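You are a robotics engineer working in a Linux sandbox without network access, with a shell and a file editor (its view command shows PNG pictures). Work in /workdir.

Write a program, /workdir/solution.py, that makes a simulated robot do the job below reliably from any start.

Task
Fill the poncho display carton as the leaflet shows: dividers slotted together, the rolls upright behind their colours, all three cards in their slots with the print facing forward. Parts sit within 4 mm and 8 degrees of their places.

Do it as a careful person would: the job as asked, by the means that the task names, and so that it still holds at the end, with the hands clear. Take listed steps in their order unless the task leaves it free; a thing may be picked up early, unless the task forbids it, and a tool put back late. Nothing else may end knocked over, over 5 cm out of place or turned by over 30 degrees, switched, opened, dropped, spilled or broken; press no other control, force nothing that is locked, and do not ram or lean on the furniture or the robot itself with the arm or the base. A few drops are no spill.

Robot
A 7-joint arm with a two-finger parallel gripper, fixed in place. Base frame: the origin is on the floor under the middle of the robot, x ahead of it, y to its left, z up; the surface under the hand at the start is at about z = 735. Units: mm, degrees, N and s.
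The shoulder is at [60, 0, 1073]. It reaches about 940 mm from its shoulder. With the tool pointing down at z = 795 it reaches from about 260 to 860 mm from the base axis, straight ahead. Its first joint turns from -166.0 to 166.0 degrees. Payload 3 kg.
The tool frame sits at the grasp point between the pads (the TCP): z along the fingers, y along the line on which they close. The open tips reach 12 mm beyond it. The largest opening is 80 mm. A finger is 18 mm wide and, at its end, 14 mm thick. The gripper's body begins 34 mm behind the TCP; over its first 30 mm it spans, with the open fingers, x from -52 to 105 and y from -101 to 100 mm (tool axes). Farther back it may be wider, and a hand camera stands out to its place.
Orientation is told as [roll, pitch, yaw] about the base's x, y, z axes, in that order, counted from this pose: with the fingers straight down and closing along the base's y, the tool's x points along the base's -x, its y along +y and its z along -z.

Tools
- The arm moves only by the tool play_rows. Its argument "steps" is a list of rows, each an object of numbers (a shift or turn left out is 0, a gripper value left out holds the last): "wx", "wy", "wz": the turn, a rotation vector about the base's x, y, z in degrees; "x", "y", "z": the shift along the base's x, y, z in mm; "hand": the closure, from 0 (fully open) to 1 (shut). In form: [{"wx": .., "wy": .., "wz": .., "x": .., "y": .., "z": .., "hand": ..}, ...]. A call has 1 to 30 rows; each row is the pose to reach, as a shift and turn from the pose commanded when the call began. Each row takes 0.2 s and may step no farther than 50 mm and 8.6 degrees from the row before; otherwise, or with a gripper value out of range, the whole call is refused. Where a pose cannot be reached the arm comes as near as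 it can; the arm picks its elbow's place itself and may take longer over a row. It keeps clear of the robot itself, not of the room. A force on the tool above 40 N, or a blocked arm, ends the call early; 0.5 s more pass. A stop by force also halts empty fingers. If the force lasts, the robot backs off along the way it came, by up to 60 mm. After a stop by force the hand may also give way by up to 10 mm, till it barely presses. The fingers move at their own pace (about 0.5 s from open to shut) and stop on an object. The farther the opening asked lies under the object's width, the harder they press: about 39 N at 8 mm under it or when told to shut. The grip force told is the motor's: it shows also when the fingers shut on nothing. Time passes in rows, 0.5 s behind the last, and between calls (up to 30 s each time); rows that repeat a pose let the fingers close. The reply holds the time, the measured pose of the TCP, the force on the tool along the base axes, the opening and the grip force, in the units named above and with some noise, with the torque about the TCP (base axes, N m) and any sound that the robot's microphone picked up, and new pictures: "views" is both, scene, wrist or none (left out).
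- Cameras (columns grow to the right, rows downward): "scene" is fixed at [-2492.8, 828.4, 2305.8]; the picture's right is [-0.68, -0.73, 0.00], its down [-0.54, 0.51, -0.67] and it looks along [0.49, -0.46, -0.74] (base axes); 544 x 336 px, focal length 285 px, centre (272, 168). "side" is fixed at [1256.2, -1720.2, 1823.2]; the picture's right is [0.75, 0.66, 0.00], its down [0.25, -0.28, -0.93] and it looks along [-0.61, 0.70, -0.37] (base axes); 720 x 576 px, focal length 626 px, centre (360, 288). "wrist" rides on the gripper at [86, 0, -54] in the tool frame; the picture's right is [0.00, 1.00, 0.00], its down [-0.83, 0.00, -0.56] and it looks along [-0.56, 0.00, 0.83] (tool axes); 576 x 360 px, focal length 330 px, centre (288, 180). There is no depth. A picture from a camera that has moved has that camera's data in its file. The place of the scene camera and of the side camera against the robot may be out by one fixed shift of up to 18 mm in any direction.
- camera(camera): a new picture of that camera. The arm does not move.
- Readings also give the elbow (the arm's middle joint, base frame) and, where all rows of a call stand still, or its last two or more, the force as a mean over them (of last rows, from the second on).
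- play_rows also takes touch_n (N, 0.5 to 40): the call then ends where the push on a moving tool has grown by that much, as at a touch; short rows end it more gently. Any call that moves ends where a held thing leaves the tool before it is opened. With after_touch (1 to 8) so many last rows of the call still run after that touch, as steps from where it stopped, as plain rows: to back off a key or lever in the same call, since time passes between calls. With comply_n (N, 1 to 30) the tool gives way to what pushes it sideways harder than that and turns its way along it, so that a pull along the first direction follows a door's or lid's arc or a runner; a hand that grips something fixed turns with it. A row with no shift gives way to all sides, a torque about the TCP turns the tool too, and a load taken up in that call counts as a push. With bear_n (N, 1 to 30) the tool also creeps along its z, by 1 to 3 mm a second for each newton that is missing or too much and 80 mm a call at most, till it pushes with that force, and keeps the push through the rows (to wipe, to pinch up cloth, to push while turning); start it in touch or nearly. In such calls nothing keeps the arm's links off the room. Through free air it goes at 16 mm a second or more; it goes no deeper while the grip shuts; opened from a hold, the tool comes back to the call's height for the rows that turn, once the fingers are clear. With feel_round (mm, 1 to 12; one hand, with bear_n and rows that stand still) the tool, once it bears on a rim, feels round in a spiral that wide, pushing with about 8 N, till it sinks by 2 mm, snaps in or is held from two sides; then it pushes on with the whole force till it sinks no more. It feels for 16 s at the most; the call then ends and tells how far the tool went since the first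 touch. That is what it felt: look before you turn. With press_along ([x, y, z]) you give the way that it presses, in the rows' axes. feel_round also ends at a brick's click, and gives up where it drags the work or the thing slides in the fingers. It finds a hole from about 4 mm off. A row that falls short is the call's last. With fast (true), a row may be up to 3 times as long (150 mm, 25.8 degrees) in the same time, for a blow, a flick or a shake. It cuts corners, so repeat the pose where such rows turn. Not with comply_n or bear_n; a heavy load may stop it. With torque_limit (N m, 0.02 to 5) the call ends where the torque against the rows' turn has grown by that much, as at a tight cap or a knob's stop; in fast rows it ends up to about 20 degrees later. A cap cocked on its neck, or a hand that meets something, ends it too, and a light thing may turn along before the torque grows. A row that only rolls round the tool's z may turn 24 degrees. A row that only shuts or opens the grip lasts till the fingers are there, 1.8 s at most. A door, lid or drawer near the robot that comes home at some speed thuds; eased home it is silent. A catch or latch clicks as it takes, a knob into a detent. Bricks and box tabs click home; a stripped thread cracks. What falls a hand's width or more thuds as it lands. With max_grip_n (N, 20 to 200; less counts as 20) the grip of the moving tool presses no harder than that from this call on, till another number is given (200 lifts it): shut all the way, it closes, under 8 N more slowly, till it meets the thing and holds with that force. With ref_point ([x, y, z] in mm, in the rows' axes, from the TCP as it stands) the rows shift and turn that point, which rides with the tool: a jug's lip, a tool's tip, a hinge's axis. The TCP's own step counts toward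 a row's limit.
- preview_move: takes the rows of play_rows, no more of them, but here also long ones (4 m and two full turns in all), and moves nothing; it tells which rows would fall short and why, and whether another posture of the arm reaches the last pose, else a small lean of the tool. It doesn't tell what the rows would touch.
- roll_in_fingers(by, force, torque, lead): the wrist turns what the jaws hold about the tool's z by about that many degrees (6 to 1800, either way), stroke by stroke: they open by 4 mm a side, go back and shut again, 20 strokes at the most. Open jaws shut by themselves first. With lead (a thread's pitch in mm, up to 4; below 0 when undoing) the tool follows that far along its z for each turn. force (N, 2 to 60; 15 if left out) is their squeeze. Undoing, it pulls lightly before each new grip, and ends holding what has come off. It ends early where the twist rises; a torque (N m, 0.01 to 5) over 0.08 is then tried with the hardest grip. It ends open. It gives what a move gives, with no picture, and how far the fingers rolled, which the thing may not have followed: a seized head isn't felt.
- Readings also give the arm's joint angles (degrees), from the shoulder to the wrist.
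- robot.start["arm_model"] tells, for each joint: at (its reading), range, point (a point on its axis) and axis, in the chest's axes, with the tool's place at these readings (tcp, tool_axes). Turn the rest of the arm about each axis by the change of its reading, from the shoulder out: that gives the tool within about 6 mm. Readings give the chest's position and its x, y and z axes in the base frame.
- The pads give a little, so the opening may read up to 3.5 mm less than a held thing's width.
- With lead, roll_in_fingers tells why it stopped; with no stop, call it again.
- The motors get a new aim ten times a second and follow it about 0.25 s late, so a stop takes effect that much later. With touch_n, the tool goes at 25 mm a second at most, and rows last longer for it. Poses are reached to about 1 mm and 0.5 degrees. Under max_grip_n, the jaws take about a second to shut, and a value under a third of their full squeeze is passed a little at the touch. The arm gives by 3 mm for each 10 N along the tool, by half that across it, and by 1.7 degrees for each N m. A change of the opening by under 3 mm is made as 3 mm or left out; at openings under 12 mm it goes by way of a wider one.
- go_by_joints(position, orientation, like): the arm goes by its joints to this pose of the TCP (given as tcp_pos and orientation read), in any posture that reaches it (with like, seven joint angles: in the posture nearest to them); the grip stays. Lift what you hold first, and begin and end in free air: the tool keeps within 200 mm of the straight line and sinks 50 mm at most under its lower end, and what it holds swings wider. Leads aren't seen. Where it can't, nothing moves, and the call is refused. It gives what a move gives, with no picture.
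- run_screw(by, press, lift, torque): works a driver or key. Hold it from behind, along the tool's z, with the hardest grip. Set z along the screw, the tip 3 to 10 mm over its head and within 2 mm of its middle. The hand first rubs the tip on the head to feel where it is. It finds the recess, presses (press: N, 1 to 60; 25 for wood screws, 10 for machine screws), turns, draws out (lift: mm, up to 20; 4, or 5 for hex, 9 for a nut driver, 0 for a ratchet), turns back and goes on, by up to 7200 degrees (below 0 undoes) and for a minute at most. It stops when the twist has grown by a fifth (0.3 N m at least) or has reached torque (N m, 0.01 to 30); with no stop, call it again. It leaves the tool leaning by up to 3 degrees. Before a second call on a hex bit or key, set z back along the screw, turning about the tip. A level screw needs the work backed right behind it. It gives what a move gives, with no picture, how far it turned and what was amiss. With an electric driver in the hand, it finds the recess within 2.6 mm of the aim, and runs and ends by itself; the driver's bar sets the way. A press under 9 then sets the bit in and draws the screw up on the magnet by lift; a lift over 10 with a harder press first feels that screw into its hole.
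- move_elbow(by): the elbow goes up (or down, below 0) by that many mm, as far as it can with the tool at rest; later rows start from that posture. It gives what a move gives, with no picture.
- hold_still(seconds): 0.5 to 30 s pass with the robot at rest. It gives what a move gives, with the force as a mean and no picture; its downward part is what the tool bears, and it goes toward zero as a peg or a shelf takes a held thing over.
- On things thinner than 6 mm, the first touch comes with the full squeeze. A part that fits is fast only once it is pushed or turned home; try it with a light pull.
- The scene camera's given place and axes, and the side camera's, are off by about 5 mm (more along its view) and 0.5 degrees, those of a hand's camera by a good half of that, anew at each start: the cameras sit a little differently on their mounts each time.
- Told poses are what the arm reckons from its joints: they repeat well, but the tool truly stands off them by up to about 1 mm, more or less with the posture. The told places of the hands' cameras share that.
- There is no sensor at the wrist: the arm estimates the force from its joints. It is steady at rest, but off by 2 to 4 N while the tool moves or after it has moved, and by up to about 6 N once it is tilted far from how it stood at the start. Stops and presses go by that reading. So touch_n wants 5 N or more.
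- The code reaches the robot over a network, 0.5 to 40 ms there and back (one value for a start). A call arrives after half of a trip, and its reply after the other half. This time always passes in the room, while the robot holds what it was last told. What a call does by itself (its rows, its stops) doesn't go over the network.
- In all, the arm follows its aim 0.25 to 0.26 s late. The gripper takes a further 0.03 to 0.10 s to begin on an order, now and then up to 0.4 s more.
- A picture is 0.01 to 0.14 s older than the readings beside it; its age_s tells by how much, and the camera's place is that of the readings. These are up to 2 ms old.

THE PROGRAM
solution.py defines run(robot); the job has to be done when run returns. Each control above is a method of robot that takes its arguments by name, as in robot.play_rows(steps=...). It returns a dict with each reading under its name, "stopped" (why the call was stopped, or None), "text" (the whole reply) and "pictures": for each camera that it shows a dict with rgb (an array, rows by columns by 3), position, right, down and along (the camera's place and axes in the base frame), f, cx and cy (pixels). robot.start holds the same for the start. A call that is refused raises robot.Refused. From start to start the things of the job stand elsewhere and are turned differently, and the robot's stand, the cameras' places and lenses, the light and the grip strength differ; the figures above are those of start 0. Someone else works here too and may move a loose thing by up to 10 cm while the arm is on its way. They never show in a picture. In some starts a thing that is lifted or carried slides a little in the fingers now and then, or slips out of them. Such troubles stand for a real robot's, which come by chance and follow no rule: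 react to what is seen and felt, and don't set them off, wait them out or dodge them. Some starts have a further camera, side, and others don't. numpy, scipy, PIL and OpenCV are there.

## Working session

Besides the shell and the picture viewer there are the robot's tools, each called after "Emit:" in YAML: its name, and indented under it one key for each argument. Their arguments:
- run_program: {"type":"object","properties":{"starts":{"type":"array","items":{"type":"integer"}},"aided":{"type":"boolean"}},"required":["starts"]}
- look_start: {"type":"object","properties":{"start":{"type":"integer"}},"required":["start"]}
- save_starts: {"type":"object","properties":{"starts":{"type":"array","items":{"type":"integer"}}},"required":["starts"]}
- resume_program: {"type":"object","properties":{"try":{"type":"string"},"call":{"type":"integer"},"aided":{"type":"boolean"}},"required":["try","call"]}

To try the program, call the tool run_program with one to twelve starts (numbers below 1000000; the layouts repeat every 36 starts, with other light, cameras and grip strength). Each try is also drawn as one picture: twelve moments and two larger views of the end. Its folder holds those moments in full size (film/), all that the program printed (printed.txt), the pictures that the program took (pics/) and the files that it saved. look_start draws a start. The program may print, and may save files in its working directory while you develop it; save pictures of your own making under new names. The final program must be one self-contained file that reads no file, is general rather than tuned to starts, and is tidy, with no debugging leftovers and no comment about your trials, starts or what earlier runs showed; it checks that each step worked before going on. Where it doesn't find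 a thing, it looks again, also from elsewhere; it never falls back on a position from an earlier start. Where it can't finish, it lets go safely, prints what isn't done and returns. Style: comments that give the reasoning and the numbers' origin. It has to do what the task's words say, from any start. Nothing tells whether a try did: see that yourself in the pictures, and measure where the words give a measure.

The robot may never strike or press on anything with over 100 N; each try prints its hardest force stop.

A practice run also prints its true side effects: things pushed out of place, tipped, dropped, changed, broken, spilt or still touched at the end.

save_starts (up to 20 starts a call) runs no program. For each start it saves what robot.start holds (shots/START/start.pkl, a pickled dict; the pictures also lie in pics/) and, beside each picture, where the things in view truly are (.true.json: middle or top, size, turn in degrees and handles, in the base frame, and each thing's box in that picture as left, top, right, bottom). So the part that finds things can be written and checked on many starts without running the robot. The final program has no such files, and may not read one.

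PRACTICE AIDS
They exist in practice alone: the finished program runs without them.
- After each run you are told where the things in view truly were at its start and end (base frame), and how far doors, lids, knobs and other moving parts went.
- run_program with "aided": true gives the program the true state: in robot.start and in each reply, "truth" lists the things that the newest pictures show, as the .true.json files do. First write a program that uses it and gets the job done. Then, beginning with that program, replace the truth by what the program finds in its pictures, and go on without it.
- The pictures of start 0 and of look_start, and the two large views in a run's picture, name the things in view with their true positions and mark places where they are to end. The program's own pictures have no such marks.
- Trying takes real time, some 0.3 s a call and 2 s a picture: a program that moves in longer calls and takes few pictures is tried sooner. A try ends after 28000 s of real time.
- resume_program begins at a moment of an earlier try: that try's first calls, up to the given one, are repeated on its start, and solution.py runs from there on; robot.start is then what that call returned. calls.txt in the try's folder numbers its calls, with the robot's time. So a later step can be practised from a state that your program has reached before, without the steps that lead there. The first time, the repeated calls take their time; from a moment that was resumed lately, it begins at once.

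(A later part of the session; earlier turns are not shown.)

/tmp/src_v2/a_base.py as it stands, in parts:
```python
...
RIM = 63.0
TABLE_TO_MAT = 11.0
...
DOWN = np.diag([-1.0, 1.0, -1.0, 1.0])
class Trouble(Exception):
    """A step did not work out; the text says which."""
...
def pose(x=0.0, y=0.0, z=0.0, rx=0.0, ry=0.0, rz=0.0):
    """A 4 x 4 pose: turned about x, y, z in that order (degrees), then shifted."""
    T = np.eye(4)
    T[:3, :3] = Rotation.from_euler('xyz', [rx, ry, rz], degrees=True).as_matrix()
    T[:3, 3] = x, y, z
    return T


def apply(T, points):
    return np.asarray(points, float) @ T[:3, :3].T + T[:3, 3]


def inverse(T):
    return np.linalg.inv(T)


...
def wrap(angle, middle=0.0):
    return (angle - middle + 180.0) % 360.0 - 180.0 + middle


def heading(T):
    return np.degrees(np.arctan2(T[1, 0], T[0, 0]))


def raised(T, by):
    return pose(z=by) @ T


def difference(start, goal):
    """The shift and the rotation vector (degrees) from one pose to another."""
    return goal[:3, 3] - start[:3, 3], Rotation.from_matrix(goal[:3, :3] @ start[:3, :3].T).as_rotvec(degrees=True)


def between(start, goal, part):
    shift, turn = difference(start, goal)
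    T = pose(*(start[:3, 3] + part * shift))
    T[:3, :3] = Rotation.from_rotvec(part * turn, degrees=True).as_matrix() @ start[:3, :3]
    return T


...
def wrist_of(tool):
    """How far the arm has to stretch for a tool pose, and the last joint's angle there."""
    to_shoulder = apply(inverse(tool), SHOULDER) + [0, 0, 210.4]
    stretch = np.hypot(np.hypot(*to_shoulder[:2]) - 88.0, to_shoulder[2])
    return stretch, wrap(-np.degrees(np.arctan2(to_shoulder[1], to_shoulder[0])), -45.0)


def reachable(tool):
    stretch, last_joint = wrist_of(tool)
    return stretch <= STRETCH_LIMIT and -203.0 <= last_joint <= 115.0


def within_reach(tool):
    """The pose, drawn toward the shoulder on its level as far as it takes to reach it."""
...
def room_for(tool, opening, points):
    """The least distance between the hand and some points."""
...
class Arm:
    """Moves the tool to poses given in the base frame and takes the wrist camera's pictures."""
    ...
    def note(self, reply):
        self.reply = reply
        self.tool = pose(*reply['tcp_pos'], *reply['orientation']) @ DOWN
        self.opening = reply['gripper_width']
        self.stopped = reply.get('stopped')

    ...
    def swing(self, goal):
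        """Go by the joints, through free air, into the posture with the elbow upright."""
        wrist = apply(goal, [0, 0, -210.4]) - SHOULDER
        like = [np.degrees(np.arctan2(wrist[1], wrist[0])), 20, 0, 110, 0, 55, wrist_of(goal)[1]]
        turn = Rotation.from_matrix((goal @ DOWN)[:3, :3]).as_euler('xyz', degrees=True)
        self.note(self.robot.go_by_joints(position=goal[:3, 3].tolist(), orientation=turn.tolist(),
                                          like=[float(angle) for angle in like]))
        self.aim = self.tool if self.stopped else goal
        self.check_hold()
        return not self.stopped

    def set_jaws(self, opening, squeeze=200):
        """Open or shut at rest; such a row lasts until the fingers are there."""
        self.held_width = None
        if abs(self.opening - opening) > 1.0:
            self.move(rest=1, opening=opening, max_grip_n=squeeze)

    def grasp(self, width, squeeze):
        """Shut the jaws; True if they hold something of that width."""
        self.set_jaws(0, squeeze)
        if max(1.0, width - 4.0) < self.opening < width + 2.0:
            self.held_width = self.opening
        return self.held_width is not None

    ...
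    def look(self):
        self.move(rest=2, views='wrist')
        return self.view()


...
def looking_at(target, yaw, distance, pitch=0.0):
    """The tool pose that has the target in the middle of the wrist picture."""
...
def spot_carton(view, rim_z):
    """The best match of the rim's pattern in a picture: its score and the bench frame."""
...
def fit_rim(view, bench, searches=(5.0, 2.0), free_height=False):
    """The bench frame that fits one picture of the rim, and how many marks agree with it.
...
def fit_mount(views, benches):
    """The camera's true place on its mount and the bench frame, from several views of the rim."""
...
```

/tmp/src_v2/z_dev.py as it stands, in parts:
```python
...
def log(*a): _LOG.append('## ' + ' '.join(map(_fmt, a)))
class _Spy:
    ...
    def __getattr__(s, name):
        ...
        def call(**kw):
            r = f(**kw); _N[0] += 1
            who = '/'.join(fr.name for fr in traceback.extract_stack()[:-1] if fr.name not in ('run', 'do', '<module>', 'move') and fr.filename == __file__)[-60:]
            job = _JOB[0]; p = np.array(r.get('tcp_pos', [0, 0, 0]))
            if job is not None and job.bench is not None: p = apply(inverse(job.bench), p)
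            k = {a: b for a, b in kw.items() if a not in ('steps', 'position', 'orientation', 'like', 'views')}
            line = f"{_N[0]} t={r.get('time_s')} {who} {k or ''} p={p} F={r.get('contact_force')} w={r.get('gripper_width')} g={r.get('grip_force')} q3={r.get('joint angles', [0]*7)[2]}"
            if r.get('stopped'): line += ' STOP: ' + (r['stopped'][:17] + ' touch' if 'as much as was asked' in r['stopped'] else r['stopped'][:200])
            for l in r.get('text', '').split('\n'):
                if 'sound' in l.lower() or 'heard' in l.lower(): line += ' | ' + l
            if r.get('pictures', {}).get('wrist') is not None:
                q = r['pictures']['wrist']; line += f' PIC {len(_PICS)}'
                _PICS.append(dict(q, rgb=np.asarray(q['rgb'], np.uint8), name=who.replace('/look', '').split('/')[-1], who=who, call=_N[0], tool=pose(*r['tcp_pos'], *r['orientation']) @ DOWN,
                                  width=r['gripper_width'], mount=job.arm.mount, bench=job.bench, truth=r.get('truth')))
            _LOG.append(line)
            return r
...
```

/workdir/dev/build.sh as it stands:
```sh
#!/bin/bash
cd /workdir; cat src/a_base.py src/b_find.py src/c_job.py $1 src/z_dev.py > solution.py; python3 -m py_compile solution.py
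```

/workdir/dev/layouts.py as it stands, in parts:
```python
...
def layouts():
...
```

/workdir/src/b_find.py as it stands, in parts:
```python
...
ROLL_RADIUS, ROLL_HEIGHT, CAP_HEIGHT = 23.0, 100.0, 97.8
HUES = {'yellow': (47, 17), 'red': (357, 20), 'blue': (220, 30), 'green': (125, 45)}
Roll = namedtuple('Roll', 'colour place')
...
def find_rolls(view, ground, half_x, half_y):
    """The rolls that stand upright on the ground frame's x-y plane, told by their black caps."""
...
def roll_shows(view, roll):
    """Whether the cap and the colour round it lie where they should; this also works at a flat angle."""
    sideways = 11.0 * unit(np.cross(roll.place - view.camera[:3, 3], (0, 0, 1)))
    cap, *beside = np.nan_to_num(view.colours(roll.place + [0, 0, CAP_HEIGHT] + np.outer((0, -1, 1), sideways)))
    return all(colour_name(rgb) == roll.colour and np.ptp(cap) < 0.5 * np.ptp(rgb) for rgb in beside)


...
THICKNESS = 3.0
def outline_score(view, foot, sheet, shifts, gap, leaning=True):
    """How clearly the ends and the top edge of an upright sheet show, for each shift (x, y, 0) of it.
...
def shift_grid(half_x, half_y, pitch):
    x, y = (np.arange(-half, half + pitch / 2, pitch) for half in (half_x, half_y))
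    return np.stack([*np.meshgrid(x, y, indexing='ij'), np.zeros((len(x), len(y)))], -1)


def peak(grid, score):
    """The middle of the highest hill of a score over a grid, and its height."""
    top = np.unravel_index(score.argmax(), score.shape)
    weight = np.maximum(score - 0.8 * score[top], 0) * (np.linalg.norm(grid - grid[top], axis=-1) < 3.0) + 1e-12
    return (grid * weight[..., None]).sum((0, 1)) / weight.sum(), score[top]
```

```bash
cd /workdir && cat > src/c_job.py <<'E'


# ---------------------------------------------------------------- the job

Sheet = namedtuple('Sheet', 'name length height tab depths stand seat')
DIVIDERS = [Sheet(name, length, 56, length, (20, 14), pose(-155 + 43.1 * k, 275), pose(u, v, 4, rz=turn))
            for k, (name, length, u, v, turn) in enumerate((
                ('back long divider', 221, 26.5, 0, 0), ('front long divider', 221, -26.5, 0, 0),
                ('left short divider', 154, 0, 53, -90), ('middle short divider', 154, 0, 0, -90),
                ('right short divider', 154, 0, -53, -90)))]
CARDS = [Sheet('header card', 220, 122, 160, (24, 18, 12), pose(116, 275), pose(84, 0, 33)),
         Sheet('ONE SIZE card', 52, 66, 52, (8,), pose(69, 220), pose(-84, -55, 33)),
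         Sheet('NEW card', 52, 66, 52, (8,), pose(69, 330), pose(-84, 55, 33))]
Cell = namedtuple('Cell', 'name colour place')
CELLS = [Cell(f'{row} {colour} roll', colour, (u, v, 4.0))
         for colour, v in zip(HUES, (79.5, 26.5, -26.5, -79.5))
         for row, u in (('back', 53.0), ('middle', 0.0), ('front', -53.0))]
ROLL_GRIP = 78.0
ROLL_OUTLINE = np.array([(radius * np.cos(angle), radius * np.sin(angle), z)
                         for radius, z in ((23, 45), (23, 60), (23, 74), (23, 87), (15, 96), (5, 100))
                         for angle in np.radians(np.arange(0, 360, 15))])
RIM_OUTLINE = np.array([(u, side * 115, RIM) for side in (-1, 1) for u in range(-90, 91, 10)]
                       + [(side * 90, v, RIM) for side in (-1, 1) for v in range(-110, 111, 10)])
LEAFLET = np.array([(167 + 0.58 * z, v, z) for v in range(-210, 211, 15) for z in range(0, 200, 15)])
TRAVEL = 230.0


def edge_of(sheet, height):
    return np.linspace((0, -sheet.length / 2, height), (0, sheet.length / 2, height), 23)


class Job:
    def __init__(self, robot):
        self.arm = Arm(robot)
        self.carton = None
        self.mat = None
        self.rolls = []
        self.done = []
        self.travel = TRAVEL

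    # ------------------------------------------------------------ getting about

    def at_travel_height(self, tool):
        return within_reach(raised(tool, max(0.0, self.carton[2, 3] + self.travel - tool[2, 3])))

    def move(self, *path, **options):
        if not self.arm.move(*path, **options):
            raise Trouble(f'the arm was {self.arm.stopped}')

    def go(self, tool):
        """Up, across and down to a pose in free air."""
        arm = self.arm
        if arm.aim[2, 3] < self.carton[2, 3] + self.travel - 15:
            self.move(self.at_travel_height(arm.aim))
        high = self.at_travel_height(tool)
        if not arm.swing(high):
            raise Trouble(f'the arm was {arm.stopped}')
        if tool[2, 3] < high[2, 3] - 1:
            self.move(tool)

    def look_at(self, frame, point, yaw, distance, pitch=0.0):
        self.go(looking_at(apply(frame, point), heading(frame) + yaw, distance, pitch))
        return self.arm.look()

    def obstacles(self, but=None):
        places = ([roll.place for roll in self.rolls if roll is not but]
                  + [apply(self.carton, cell.place) for cell in CELLS if cell.name in self.done])
        return np.vstack([apply(self.mat, LEAFLET), apply(self.carton, RIM_OUTLINE)]
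                         + [place + ROLL_OUTLINE for place in places])

    def free_spot(self, footprint, grip, opening):
        """A frame on the mat, near the robot, with room for a held thing and for the hand."""
        obstacles = self.obstacles()

        def merit(spot):
            gaps = np.linalg.norm(apply(spot, footprint)[:, None, :2] - obstacles[::3, :2], axis=2)
            return (min(gaps.min(), 50) + 5 * min(room_for(spot @ grip, opening, obstacles), 10)
                    - np.linalg.norm(spot[:2, 3]) / 100)

        spots = [self.mat @ pose(u, v) for u in range(-145, 60, 25) for v in range(-375, 1, 25)]
        return max((spot for spot in spots if reachable(spot @ grip)), key=merit)

    def let_go(self, opening):
        self.arm.set_jaws(opening)
        self.move(within_reach(raised(self.arm.aim, 40)), step=12)
        self.travel = TRAVEL

    # ------------------------------------------------------------ the carton and the mat

    def find_carton(self):
        arm, rim_z = self.arm, 735.0 + TABLE_TO_MAT + RIM
        azimuth = np.degrees(np.arctan2(arm.tool[1, 3], arm.tool[0, 3]))
        for turn in (0, 30, -30, 60, -60, None):
            view = arm.look()
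            carton, agree = fit_rim(view, spot_carton(view, rim_z)[1], free_height=True)
            log('spot', agree)
            if agree >= 16:
                self.carton = carton
                return
            if turn is not None:
                arm.swing(looking_at(apply(pose(rz=azimuth + turn), [610, 0, rim_z]), azimuth + turn, 460, 10))
        raise Trouble('the carton was not found')

    def calibrate(self):
        for _ in range(3):
            self.find_carton()
            views, cartons = [], []
            for point, yaw, distance, pitch in (((0, 0), -60, 280, 0), ((0, 90), 0, 300, 0), ((0, -90), 0, 300, 0),
                                                ((-110, 0), 90, 300, 0), ((50, 0), 90, 300, 0), ((0, 0), 90, 270, 30),
                                                ((0, 0), 180, 280, 0), ((0, 0), 180, 260, 20)):
                view = self.look_at(self.carton, (*point, RIM), yaw, distance, pitch)
                carton, agree = fit_rim(view, self.carton, (8.0, 3.0, 1.5), True)
                if agree >= 12:
                    views.append(view)
                    cartons.append(carton)
            if len(views) >= 6:
                mount, carton, error = fit_mount(views, cartons)
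                log('cal', len(views), error, mount[:3, 3], carton[:3, 3], heading(carton))
                if error < 0.4:
                    self.arm.mount, self.carton = mount, carton
                    return
        raise Trouble('the views of the carton do not agree')

    def follow_carton(self, view, guess):
        carton, agree = fit_rim(view, guess, (4.0, 1.5))
        log('track', agree, (inverse(self.carton) @ carton)[:2, 3], heading(inverse(self.carton) @ carton))
        if agree >= 8:
            self.carton = carton
        return agree >= 8

    def check_carton(self, yaw):
        for _ in range(2):
            for distance, pitch in ((300, 0), (400, 25)):
                if self.follow_carton(self.look_at(self.carton, (0, 0, RIM), yaw, distance, pitch), self.carton):
                    return
            for side in (0, 60, -60):
                view = self.look_at(self.carton, (0, side, RIM), yaw, 450, 25)
                if self.follow_carton(view, spot_carton(view, self.carton[2, 3] + RIM)[1]):
                    log('CARTON MOVED')
                    break
        raise Trouble('the carton was not found')

    def find_mat(self):
        def match(view, guess, half, pitch):
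            grid = shift_grid(half, half, pitch)
            shift, clarity = peak(grid, np.mean([outline_score(view, guess @ sheet.stand, sheet, grid,
                                                               max(1.0, pitch), False) for sheet in DIVIDERS], 0))
            return clarity, guess @ pose(*shift)

        guess = self.carton
        for wide in (False, True, True):
            if wide:
                view = self.look_at(guess, (-40, 275, 56), 0, 450, 10)
                guess = max((match(view, guess @ pose(rz=turn), 120, 2.0) for turn in range(-20, 21, 2)),
                            key=lambda found: found[0])[1]
            clarity, mat = match(self.look_at(guess, (-40, 275, 56), 0, 330), guess, 12, 0.5)
            log('rack', (inverse(guess) @ mat)[:3, 3], clarity)
            if clarity > 0.28:
                self.mat = mat @ pose(0.5)
                return
        raise Trouble('the dividers were not found')

    # ------------------------------------------------------------ dividers and cards

    def see_sheet(self, sheet, foot, reach):
        """Where along the frame's y the sheet stands upright; None if it does not."""
        self.arm.set_jaws(80)
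        for distance, pitch in ((260, 0), (300, 12)):
            view = self.look_at(foot, (0, 0, sheet.height), 0, distance, pitch)
            grid = shift_grid(3 + sheet.height / 15, reach, 0.4)
            shift, clarity = peak(grid, outline_score(view, foot, sheet, grid, 1.0))
            log('sheet', sheet.name.replace(' ', '_'), shift, clarity)
            if clarity > 0.28:
                return foot @ pose(0, shift[1])
        return None

    def plan_grip(self, sheet, foot):
        """The grip nearest to the middle and to upright that reaches both the stand and the slot."""
        seat, obstacles = self.carton @ sheet.seat, self.obstacles()
        leans = (-3.5,) if sheet is DIVIDERS[-1] else (0.0, -2.5)
        options = [(tilt + shift / 3 - lean - depth / 2 + (side < 0), tilt, shift, lean, depth, side)
                   for tilt in range(0, 48, 3) for shift in range(0, sheet.length // 2 - 12, 6)
                   for lean in leans for depth in sheet.depths for side in (90, -90)]
        for _, tilt, shift, lean, depth, side in sorted(options):
            grip = pose(0, -shift, sheet.height - depth, rx=tilt) @ pose(rz=side) @ DOWN
            leaning = foot @ pose(ry=lean)
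            tools = leaning @ grip, raised(seat @ grip, 24)
            if (all(reachable(raised(tool, up)) for tool in tools for up in (0, 25))
                    and all(room_for(tool, 3, obstacles) > 2 for tool in tools)
                    and room_for(grip, 20, edge_of(sheet, sheet.height)) > 3):
                log('grip', sheet.name, tilt, side, lean, shift, depth)
                return grip, leaning, side
        raise Trouble(f'the {sheet.name} is out of reach')

    def take_sheet(self, sheet, foot):
        arm = self.arm
        grip, foot, side = self.plan_grip(sheet, foot)
        tool = foot @ grip
        arm.set_jaws(18 + sheet.height / 5 if 'card' in sheet.name else 22)
        aside = pose(*(foot[:3, 0] * (-15 if sheet is DIVIDERS[-1] else 0)))
        above = tool @ pose(z=-46)
        self.go(within_reach(aside @ tool @ pose(z=-70)))
        self.move(aside @ above, above, tool, touch_n=8)
        if not arm.grasp(THICKNESS, 40):
            raise Trouble(f'the fingers missed the {sheet.name}')
        arm.look()  # dev
        shift, turn = difference(grip, inverse(foot) @ arm.tool)
        grip = pose(0, *(grip[1:3, 3] + shift[1:]), rx=turn[0]) @ pose(*-grip[:3, 3]) @ grip
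        self.travel = TRAVEL + sheet.height / 3
        self.move(foot @ pose(z=16) @ inverse(foot) @ tool, step=6)
        self.move(within_reach(aside @ foot @ pose(z=40) @ inverse(foot) @ tool), step=15)
        return grip, side

    def level_on_mat(self, sheet, grip):
        """Stand the held sheet on the mat, which squares it up in the fingers and shows how far it has slid."""
        standing = self.free_spot(edge_of(sheet, 0), grip, 3) @ grip
        self.go(raised(standing, 45))
        self.arm.move(raised(standing, -12), step=3, touch_n=12)
        slid = (self.arm.tool - standing)[2, 3]
        log('levelled', slid)
        return raised(grip, slid)

    def enter_slot(self, sheet, grip, across):
        """One attempt to lower the sheet into its slot; gives how far the hand stopped over its seat."""
        arm, seat = self.arm, self.carton @ sheet.seat
        slot_depth, corner = RIM - sheet.seat[2, 3], pose(0, -sheet.tab / 2)
        tip, inward = np.degrees(min(14 / sheet.tab, 0.12)), min(3.0, sheet.tab / 50)

        def at(height, along, tip=0.0):
            return (seat @ pose(across, along, slot_depth) @ corner @ pose(rx=tip) @ inverse(corner)
                    @ pose(z=height) @ grip)

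        seated, obstacles = at(-slot_depth, -0.7), self.obstacles()
        lowest = next((up for up in range(-6, 24) if room_for(raised(seated, up), 14, obstacles) > 2), 24)
        deepest = lowest - slot_depth
        self.go(at(60, inward, tip))
        self.move(at(35, inward, tip))
        arm.look()  # dev
        entered = arm.move(at(-4, inward, tip), at(-4, -1.5, tip), at(max(-16, deepest), -1.0, tip),
                           at(max(-22, deepest), -0.7), step=3, touch_n=8)
        if entered and deepest < -22:
            arm.move(raised(seated, lowest), step=4, touch_n=9)
        short = (arm.tool - seated)[2, 3]
        log('seated', sheet.name.replace(' ', '_'), across, lowest, entered, short, apply(inverse(seat) @ arm.tool @ inverse(grip), (0, 0, 0)))
        arm.look()  # dev
        if entered and short < max(lowest + 3, 12):
            return short
        log('MISSED')
        self.move(raised(arm.aim, slot_depth + 30 - short), step=8)
        return None

    def insert_sheet(self, sheet, grip, side):
        for across in (0.0, 0.0, -0.6, 0.6, 0.0, -1.2, 1.2, -1.8, 1.8):
            self.check_carton(wrap(side + heading(sheet.seat), 45))
            short = self.enter_slot(sheet, grip, across)
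            if short is not None:
                return short
            grip = self.level_on_mat(sheet, grip)
        raise Trouble(f'the {sheet.name} does not go into its slot')

    def press_home(self, sheet):
        """Press on the sheet's top with the fingertips; gives how high it stands over its seat."""
        arm, top = self.arm, self.carton @ sheet.seat @ pose(z=sheet.height + 12)
        touching = top @ (pose(7, rz=90) if 'short' in sheet.name else pose()) @ DOWN
        arm.set_jaws(0, 20)
        self.go(within_reach(raised(touching, 32)))
        arm.move(raised(touching, 32), raised(touching, -6), step=3, touch_n=7)
        high = (arm.tool - touching)[2, 3]
        log('pressed', high)
        self.move(within_reach(raised(touching, 35)))
        return high

    def fit_sheet(self, sheet):
        foot = self.see_sheet(sheet, self.mat @ sheet.stand, 25)
        if foot is None:
            log('SHEET GONE')
            for yaw in (0, 90):  # dev
                self.look_at(self.mat, (-40, 200, 0), yaw, 480, 20)  # dev
            raise Trouble(f'the {sheet.name} is not in its stand')
        for _ in range(3):
            high = self.insert_sheet(sheet, *self.take_sheet(sheet, foot))
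            self.let_go(14)
            if abs(high) > 1.5:
                high = self.press_home(sheet)
            if abs(high) < 3.0:
                return
            log('NOT HOME')
            foot = raised(self.carton @ sheet.seat, high)
        raise Trouble(f'the {sheet.name} does not go home')

    # ------------------------------------------------------------ rolls

    def survey_rolls(self):
        self.arm.set_jaws(80)
        missing = sum(cell.name not in self.done for cell in CELLS)
        self.rolls = []
        for point, yaw, distance, pitch in (((-30, -270), 0, 350, 12), ((-30, -240), 90, 430, 25),
                                            ((-30, -60), 0, 430, 20)):
            view = self.look_at(self.mat, (*point, ROLL_HEIGHT), yaw, distance, pitch)
            for roll in find_rolls(view, self.mat @ pose(-20, -130), 260, 380):
                u, v, _ = apply(inverse(self.carton), roll.place)
                known = any(np.linalg.norm(roll.place - other.place) < 30 for other in self.rolls)
                if not known and (abs(u) > 90 or abs(v) > 115):
                    self.rolls.append(roll)
            log('rolls', len(self.rolls), 'filled', 12 - missing)
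            if len(self.rolls) >= missing:
                return

    def filled_cells(self):
        """The cells in which an upright roll of the right colour is seen."""
        self.arm.set_jaws(80)
        rolls = []
        for yaw, distance, pitch in ((90, 330, 25), (0, 380, 25)):
            view = self.look_at(self.carton, (0, 0, RIM), yaw, distance, pitch)
            self.follow_carton(view, self.carton)
            rolls += find_rolls(view, self.carton @ pose(z=4), 70, 95)
            seen = [cell.name for cell in CELLS
                    if any(roll.colour == cell.colour and np.linalg.norm(roll.place - apply(self.carton, cell.place)) < 10
                           for roll in rolls)]
            log('cells', len(seen))
            if len(seen) == len(CELLS):
                break
        return seen

    def roll_grip(self, roll):
        """The most upright grip for a roll that is within reach and leaves the hand room."""
        obstacles = self.obstacles(but=roll)
        for lean in sorted(range(-36, 37, 4), key=abs):
            options = []
            for yaw in range(-135, 225, 15):
                tool = (pose(*roll.place, rz=heading(self.mat) + yaw)
                        @ pose(z=ROLL_GRIP + min(abs(lean) / 3, 5), ry=lean) @ DOWN)
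                if reachable(tool) and reachable(raised(tool, 30)):
                    room = room_for(tool, 60, obstacles)
                    if room > 2:
                        options.append((min(room, 8) - abs(yaw - 45) / 90, yaw, tool))
            if options:
                return max(options)[2], lean
        return None, None

    def take_roll(self, colour):
        """Pick up a roll of that colour. Gives the tool's pose against the roll's foot."""
        arm = self.arm
        options = [(roll, *self.roll_grip(roll)) for roll in self.rolls if roll.colour == colour]
        options = [option for option in options if option[1] is not None]
        if not options:
            log('ROLL GONE')
            for yaw in (0, 90):  # dev
                self.look_at(self.mat, (-40, -200, 0), yaw, 480, 20)  # dev
            raise Trouble(f'no {colour} roll stands within reach')
        roll, tool, lean = min(options, key=lambda option: (abs(option[2]), np.linalg.norm(option[0].place)))
        arm.set_jaws(60)
        self.go(within_reach(tool @ pose(z=-85)))
        view = arm.look()
        near = [seen.place for seen in find_rolls(view, pose(*roll.place), 8, 8) if seen.colour == colour]
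        place = near[0] if near else roll.place
        if np.linalg.norm(place - roll.place) > 4 or not (near or roll_shows(view, roll)):
            raise Trouble(f'the {colour} roll has been moved')
        log('roll', colour, lean, place - roll.place)
        tool = pose(*(place - roll.place)) @ tool
        self.move(tool @ pose(z=-42))
        self.move(tool, touch_n=8)
        if not arm.grasp(2 * ROLL_RADIUS, 25):
            raise Trouble(f'the fingers missed the {colour} roll')
        self.rolls = [other for other in self.rolls if other is not roll]
        self.move(raised(tool, 30), step=15)
        return inverse(pose(*place, rz=heading(self.mat))) @ tool, lean

    def set_roll_down(self, grip):
        standing = self.free_spot(ROLL_OUTLINE[:24], grip, 60) @ grip
        self.go(raised(standing, 25))
        self.arm.move(raised(standing, -6), step=5, touch_n=8)
        self.let_go(60)

    def fit_roll(self, cell):
        arm = self.arm
        grip, lean = self.take_roll(cell.colour)
        if lean:
            self.set_roll_down(grip)
            self.survey_rolls()
            grip, lean = self.take_roll(cell.colour)
        for _ in range(3):
            self.check_carton(45)
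            seated = self.carton @ pose(*cell.place, rz=45) @ pose(z=ROLL_GRIP) @ DOWN
            self.move(raised(seated, 125), raised(seated, 78))
            arm.look()  # dev
            touched = not arm.move(raised(seated, -5), touch_n=9, step=6)
            short = (arm.tool - seated)[2, 3]
            log('placed', cell.colour, touched, short)
            if short < 20:
                return self.let_go(54)
            log('MISSED')
        raise Trouble(f'the {cell.name} does not go into its cell')

    # ------------------------------------------------------------ all of it

    def fit(self, part):
        is_roll = isinstance(part, Cell)
        for attempts_left in (2, 1, 0):
            try:
                return self.fit_roll(part) if is_roll else self.fit_sheet(part)
            except Trouble as trouble:
                log('TROUBLE', part.name, trouble)
                if self.arm.held_width or not attempts_left:
                    raise
            self.arm.look()  # dev
            self.let_go(60 if is_roll else 22)
            if is_roll:
                if part.name in self.filled_cells():
                    return
                self.survey_rolls()

    def do(self):
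        self.calibrate()
        self.find_mat()
        self.survey_rolls()
        for part in DIVIDERS + CELLS + CARDS:
            self.fit(part)
            self.done.append(part.name)
        filled = self.filled_cells()
        cards = [card.name for card in CARDS if self.see_sheet(card, self.carton @ card.seat, 4) is not None]
        log('FINAL', len(filled), len(cards))
        self.look_at(self.carton, (0, 0, RIM), 0, 330)


def run(robot):
    Job(robot).do()
E
python3 - <<'E'
s=open('/workdir/src/a_base.py').read()
old=s[s.index("        self.note(self.robot.go_by_joints("):s.index("        self.aim = self.tool if self.stopped else goal")]
new='''        try:
            self.note(self.robot.go_by_joints(position=goal[:3, 3].tolist(), orientation=turn.tolist(),
                                              like=[float(angle) for angle in like]))
        except self.robot.Refused:
            log('REFUSED')
            long_way = abs(like[6] - wrist_of(self.aim)[1]) > 180
            return self.move(between(self.aim, goal, 0.5) @ pose(rz=180 * long_way), goal)
'''
s=s.replace(old,new)
s=s.replace("bench","carton").replace("cartones","cartons")
open('/workdir/src/a_base.py','w').write(s)
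s=open('/workdir/src/z_dev.py').read()
s=s.replace("job.bench","job.carton")
open('/workdir/src/z_dev.py','w').write(s)
E
cat > dev/sum.py <<'E'
import sys,re,glob
# short summary of runs
for d in [x for a in sys.argv[1:] for x in sorted(glob.glob(f'/workdir/runs/{a}*'),key=lambda x:int(x.split('start')[1]))]:
    try: L=open(d+'/log.txt').read().split('\n')
    except Exception: print(d,'no log'); continue
    out=[]; last=''; lastw=None
    for l in L:
        if l.startswith('## '):
            w=l[3:].split()
            num=[float(x) for x in re.findall(r'-?\d+\.?\d*',l)]
            if w[0]=='cal':
                if num[0]<8 or num[1]>0.3: out.append(f'cal{w[1]}/{w[2]}')
            elif w[0]=='track':
                if num[0]<8 or max(map(abs,num[1:3]))>3: out.append(f'track({num[0]:.0f},{num[1]},{num[2]})')
            elif w[0]=='seated':
                nm=w[1][:3] if 'card' in w[1] else w[1][0]+w[1].split('_')[1][0]
                if 'card' in w[1] or abs(num[2])>1.5: out.append(f"{nm}:{num[2]:.0f}"+(f'@{num[0]}' if num[0] else '')+(f'({num[3]:.1f},{num[4]:.1f})' if 'False' in l else ''))
            elif w[0]=='placed':
                if abs(num[0])>2: out.append(f'{w[1]}:{num[0]:.0f}')
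            elif w[0]=='pressed': out.append(f'p{num[0]:.1f}')
            elif w[0]=='grip':
                if num[0] or num[3]: out.append(f'g{num[0]:.0f}/{num[1]:.0f}/{num[3]:.0f}/{num[4]:.0f}')
            elif w[0]=='roll':
                if num[0]: out.append(f'lean{num[0]:.0f}')
            elif w[0]=='sheet':
                if num[-1]<0.33 or abs(num[1])>1.5: out.append(f'sheet({w[1]},{num[0]},{num[1]},{num[-1]})')
            elif w[0]=='rolls':
                if num[0]+num[1]!=12: out.append(l[3:])
            elif w[0]=='rack':
                if num[-1]<0.33: out.append(l[3:])
            elif w[0]=='cells':
                if num[0]!=12: out.append(l[3:])
            elif w[0]=='spot': pass
            elif w[0]=='MISSED': out.append(f'X[{last}]')
            elif w[0]=='levelled': out.append(f'L{num[0]:.1f}')
            else: out.append(f'[{last}] '+l[3:90])
        elif re.match(r'\d+ t=',l):
            last=l.split()[0]
            g=float(re.search(r' g=(\S+)',l)[1]); wd=float(re.search(r' w=(\S+)',l)[1])
            if g<8 and (1<wd<5 or 40<wd<47) and 'set_jaws' not in l and 'take_sheet/go' not in l and lastg>8: out.append(f"[{last} soft z={re.search(r'p=.(.*?)]',l)[1].split()[2]}]")
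            lastg=g
            if 'STOP' in l and 'touch' not in l.split('STOP')[1]: out.append(f"[{last} {l.split()[2].split('/',1)[-1]} {re.search(r'p=.*?]',l)[0]} w={wd} {l.split('STOP: ')[1][:45]}]")
            elif '|' in l: out.append(f"[{last} {l.split('|',1)[1][:80]}]")
        elif l and not l.startswith(' '): out.append(l[:150])
    print(d.split('/')[-1],last,' '.join(out))
E
grep -n "cartons\|cartones" src/a_base.py | head -5; dev/build.sh && cat dev/layouts.py
```

```text
342:def fit_mount(views, cartons):
344:    marks = [rim_marks(view, carton, 1.5) for view, carton in zip(views, cartons)]
347:        return pose(*p[:6]), cartons[0] @ pose(*p[6:9], rz=p[9])
import json,glob,numpy as np
def layouts():
    out={}
    for s in range(36):
        T={}
        for f in glob.glob(f'/workdir/shots/{s}/pics/*.true.json'):
            for t in json.load(open(f))['things']: T[tuple(t['centre'])]=t
        T=list(T.values())
        L=sorted([t for t in T if t['name']=='long divider'],key=lambda t:t['centre'][0])
        yaw=L[0]['yaw']+90
        b=pose(*L[0]['centre'][:2],746,rz=yaw)@pose(155,-275)
        out[s]=(b,[(t['name'].split()[0],np.array([*t['centre'][:2],746])) for t in T if 'roll' in t['name']],len(L))
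    return out
```

```bash
cd /workdir && python3 - <<'E'
s=open('src/c_job.py').read()
old=s[s.index("        grip, lean = self.take_roll(cell.colour)\n        if lean:"):s.index("        for _ in range(3):\n            self.check_carton(45)")]
new='''        for _ in range(3):
            grip, lean = self.take_roll(cell.colour)
            if not lean:
                break
            self.set_roll_down(grip)
            self.survey_rolls()
        else:
            raise Trouble(f'the {cell.name} cannot be taken from above')
'''
open('src/c_job.py','w').write(s.replace(old,new))
E
cat > dev/plan.py <<'E'
import sys,time; sys.path.insert(0,'dev')
LOG=[]
def log(*a): LOG.append(a)
for f in ('a_base','b_find','c_job'): exec(open(f'src/{f}.py').read())
exec(open('dev/layouts.py').read())
for s,(b,rolls,_) in layouts().items():
    j=Job.__new__(Job); j.carton=j.mat=b; j.rolls=[Roll(c,p) for c,p in rolls]; j.done=[]; out=[]; t0=time.time()
    for sh in DIVIDERS+CARDS:
        if sh is CARDS[0]: j.rolls=[]; j.done=[c.name for c in CELLS]
        try:
            g,f,side=j.plan_grip(sh,b@sh.stand); a=LOG[-1][2:]
            o='' if a[0]==0 and a[3]==0 and a[1]==90 and a[4]==sh.depths[0] else f'{sh.name[:6]}{a}'
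            if s in (0,19,7) and sh in (DIVIDERS[0],DIVIDERS[4],CARDS[0],CARDS[2]):
                sp=j.free_spot(edge_of(sh,0),g,3); o+=f' spot{(inverse(b)@sp)[:2,3].round()} room{room_for(sp@g,3,j.obstacles()):.0f}'
            if o: out.append(o)
        except Trouble as e: out.append(str(e))
    if out: print(s,*out,f'{time.time()-t0:.1f}s')
E
python3 dev/plan.py; dev/build.sh
```

```text
0  spot[-145.    0.] room7  spot[-145.  -25.] room7  spot[-145.  -50.] room28  spot[-145. -175.] room21 0.5s
2 header(3, 90, -2.5, 24, 24) NEW ca(3, 90, -2.5, 0, 8) 0.0s
3 header(3, 90, -2.5, 24, 24) NEW ca(3, 90, -2.5, 0, 8) 0.0s
7  spot[-145.    0.] room7  spot[-145.    0.] room7 header(12, 90, -2.5, 90, 24) spot[-145.    0.] room29 NEW ca(15, 90, -2.5, 12, 8) spot[-145. -150.] room22 0.6s
9 header(12, 90, -2.5, 90, 24) NEW ca(15, 90, -2.5, 12, 8) 0.1s
10 header(12, 90, -2.5, 90, 24) NEW ca(15, 90, -2.5, 12, 8) 0.1s
13 header(6, 90, -2.5, 66, 24) NEW ca(18, 90, -2.5, 6, 8) 0.1s
16 header(6, 90, -2.5, 60, 24) NEW ca(3, 90, -2.5, 0, 8) 0.1s
19  spot[-145.    0.] room7  spot[-145.  -25.] room7 header(30, -90, -2.5, 96, 24) spot[-145.  -50.] room51 NEW ca(39, -90, -2.5, 12, 8) spot[-145. -100.] room14 0.7s
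20 NEW ca(0, 90, 0.0, 6, 8) 0.0s
22 header(6, 90, -2.5, 66, 24) NEW ca(18, 90, -2.5, 6, 8) 0.1s
24 header(6, 90, -2.5, 66, 24) NEW ca(18, 90, -2.5, 6, 8) 0.1s
25 header(12, 90, -2.5, 90, 24) NEW ca(15, 90, -2.5, 12, 8) 0.1s
30 header(3, 90, -2.5, 24, 24) NEW ca(3, 90, -2.5, 0, 8) 0.0s
33 header(3, 90, -2.5, 24, 24) NEW ca(3, 90, -2.5, 0, 8) 0.0s
35 header(6, 90, -2.5, 24, 24) NEW ca(12, 90, -2.5, 0, 8) 0.0s
```

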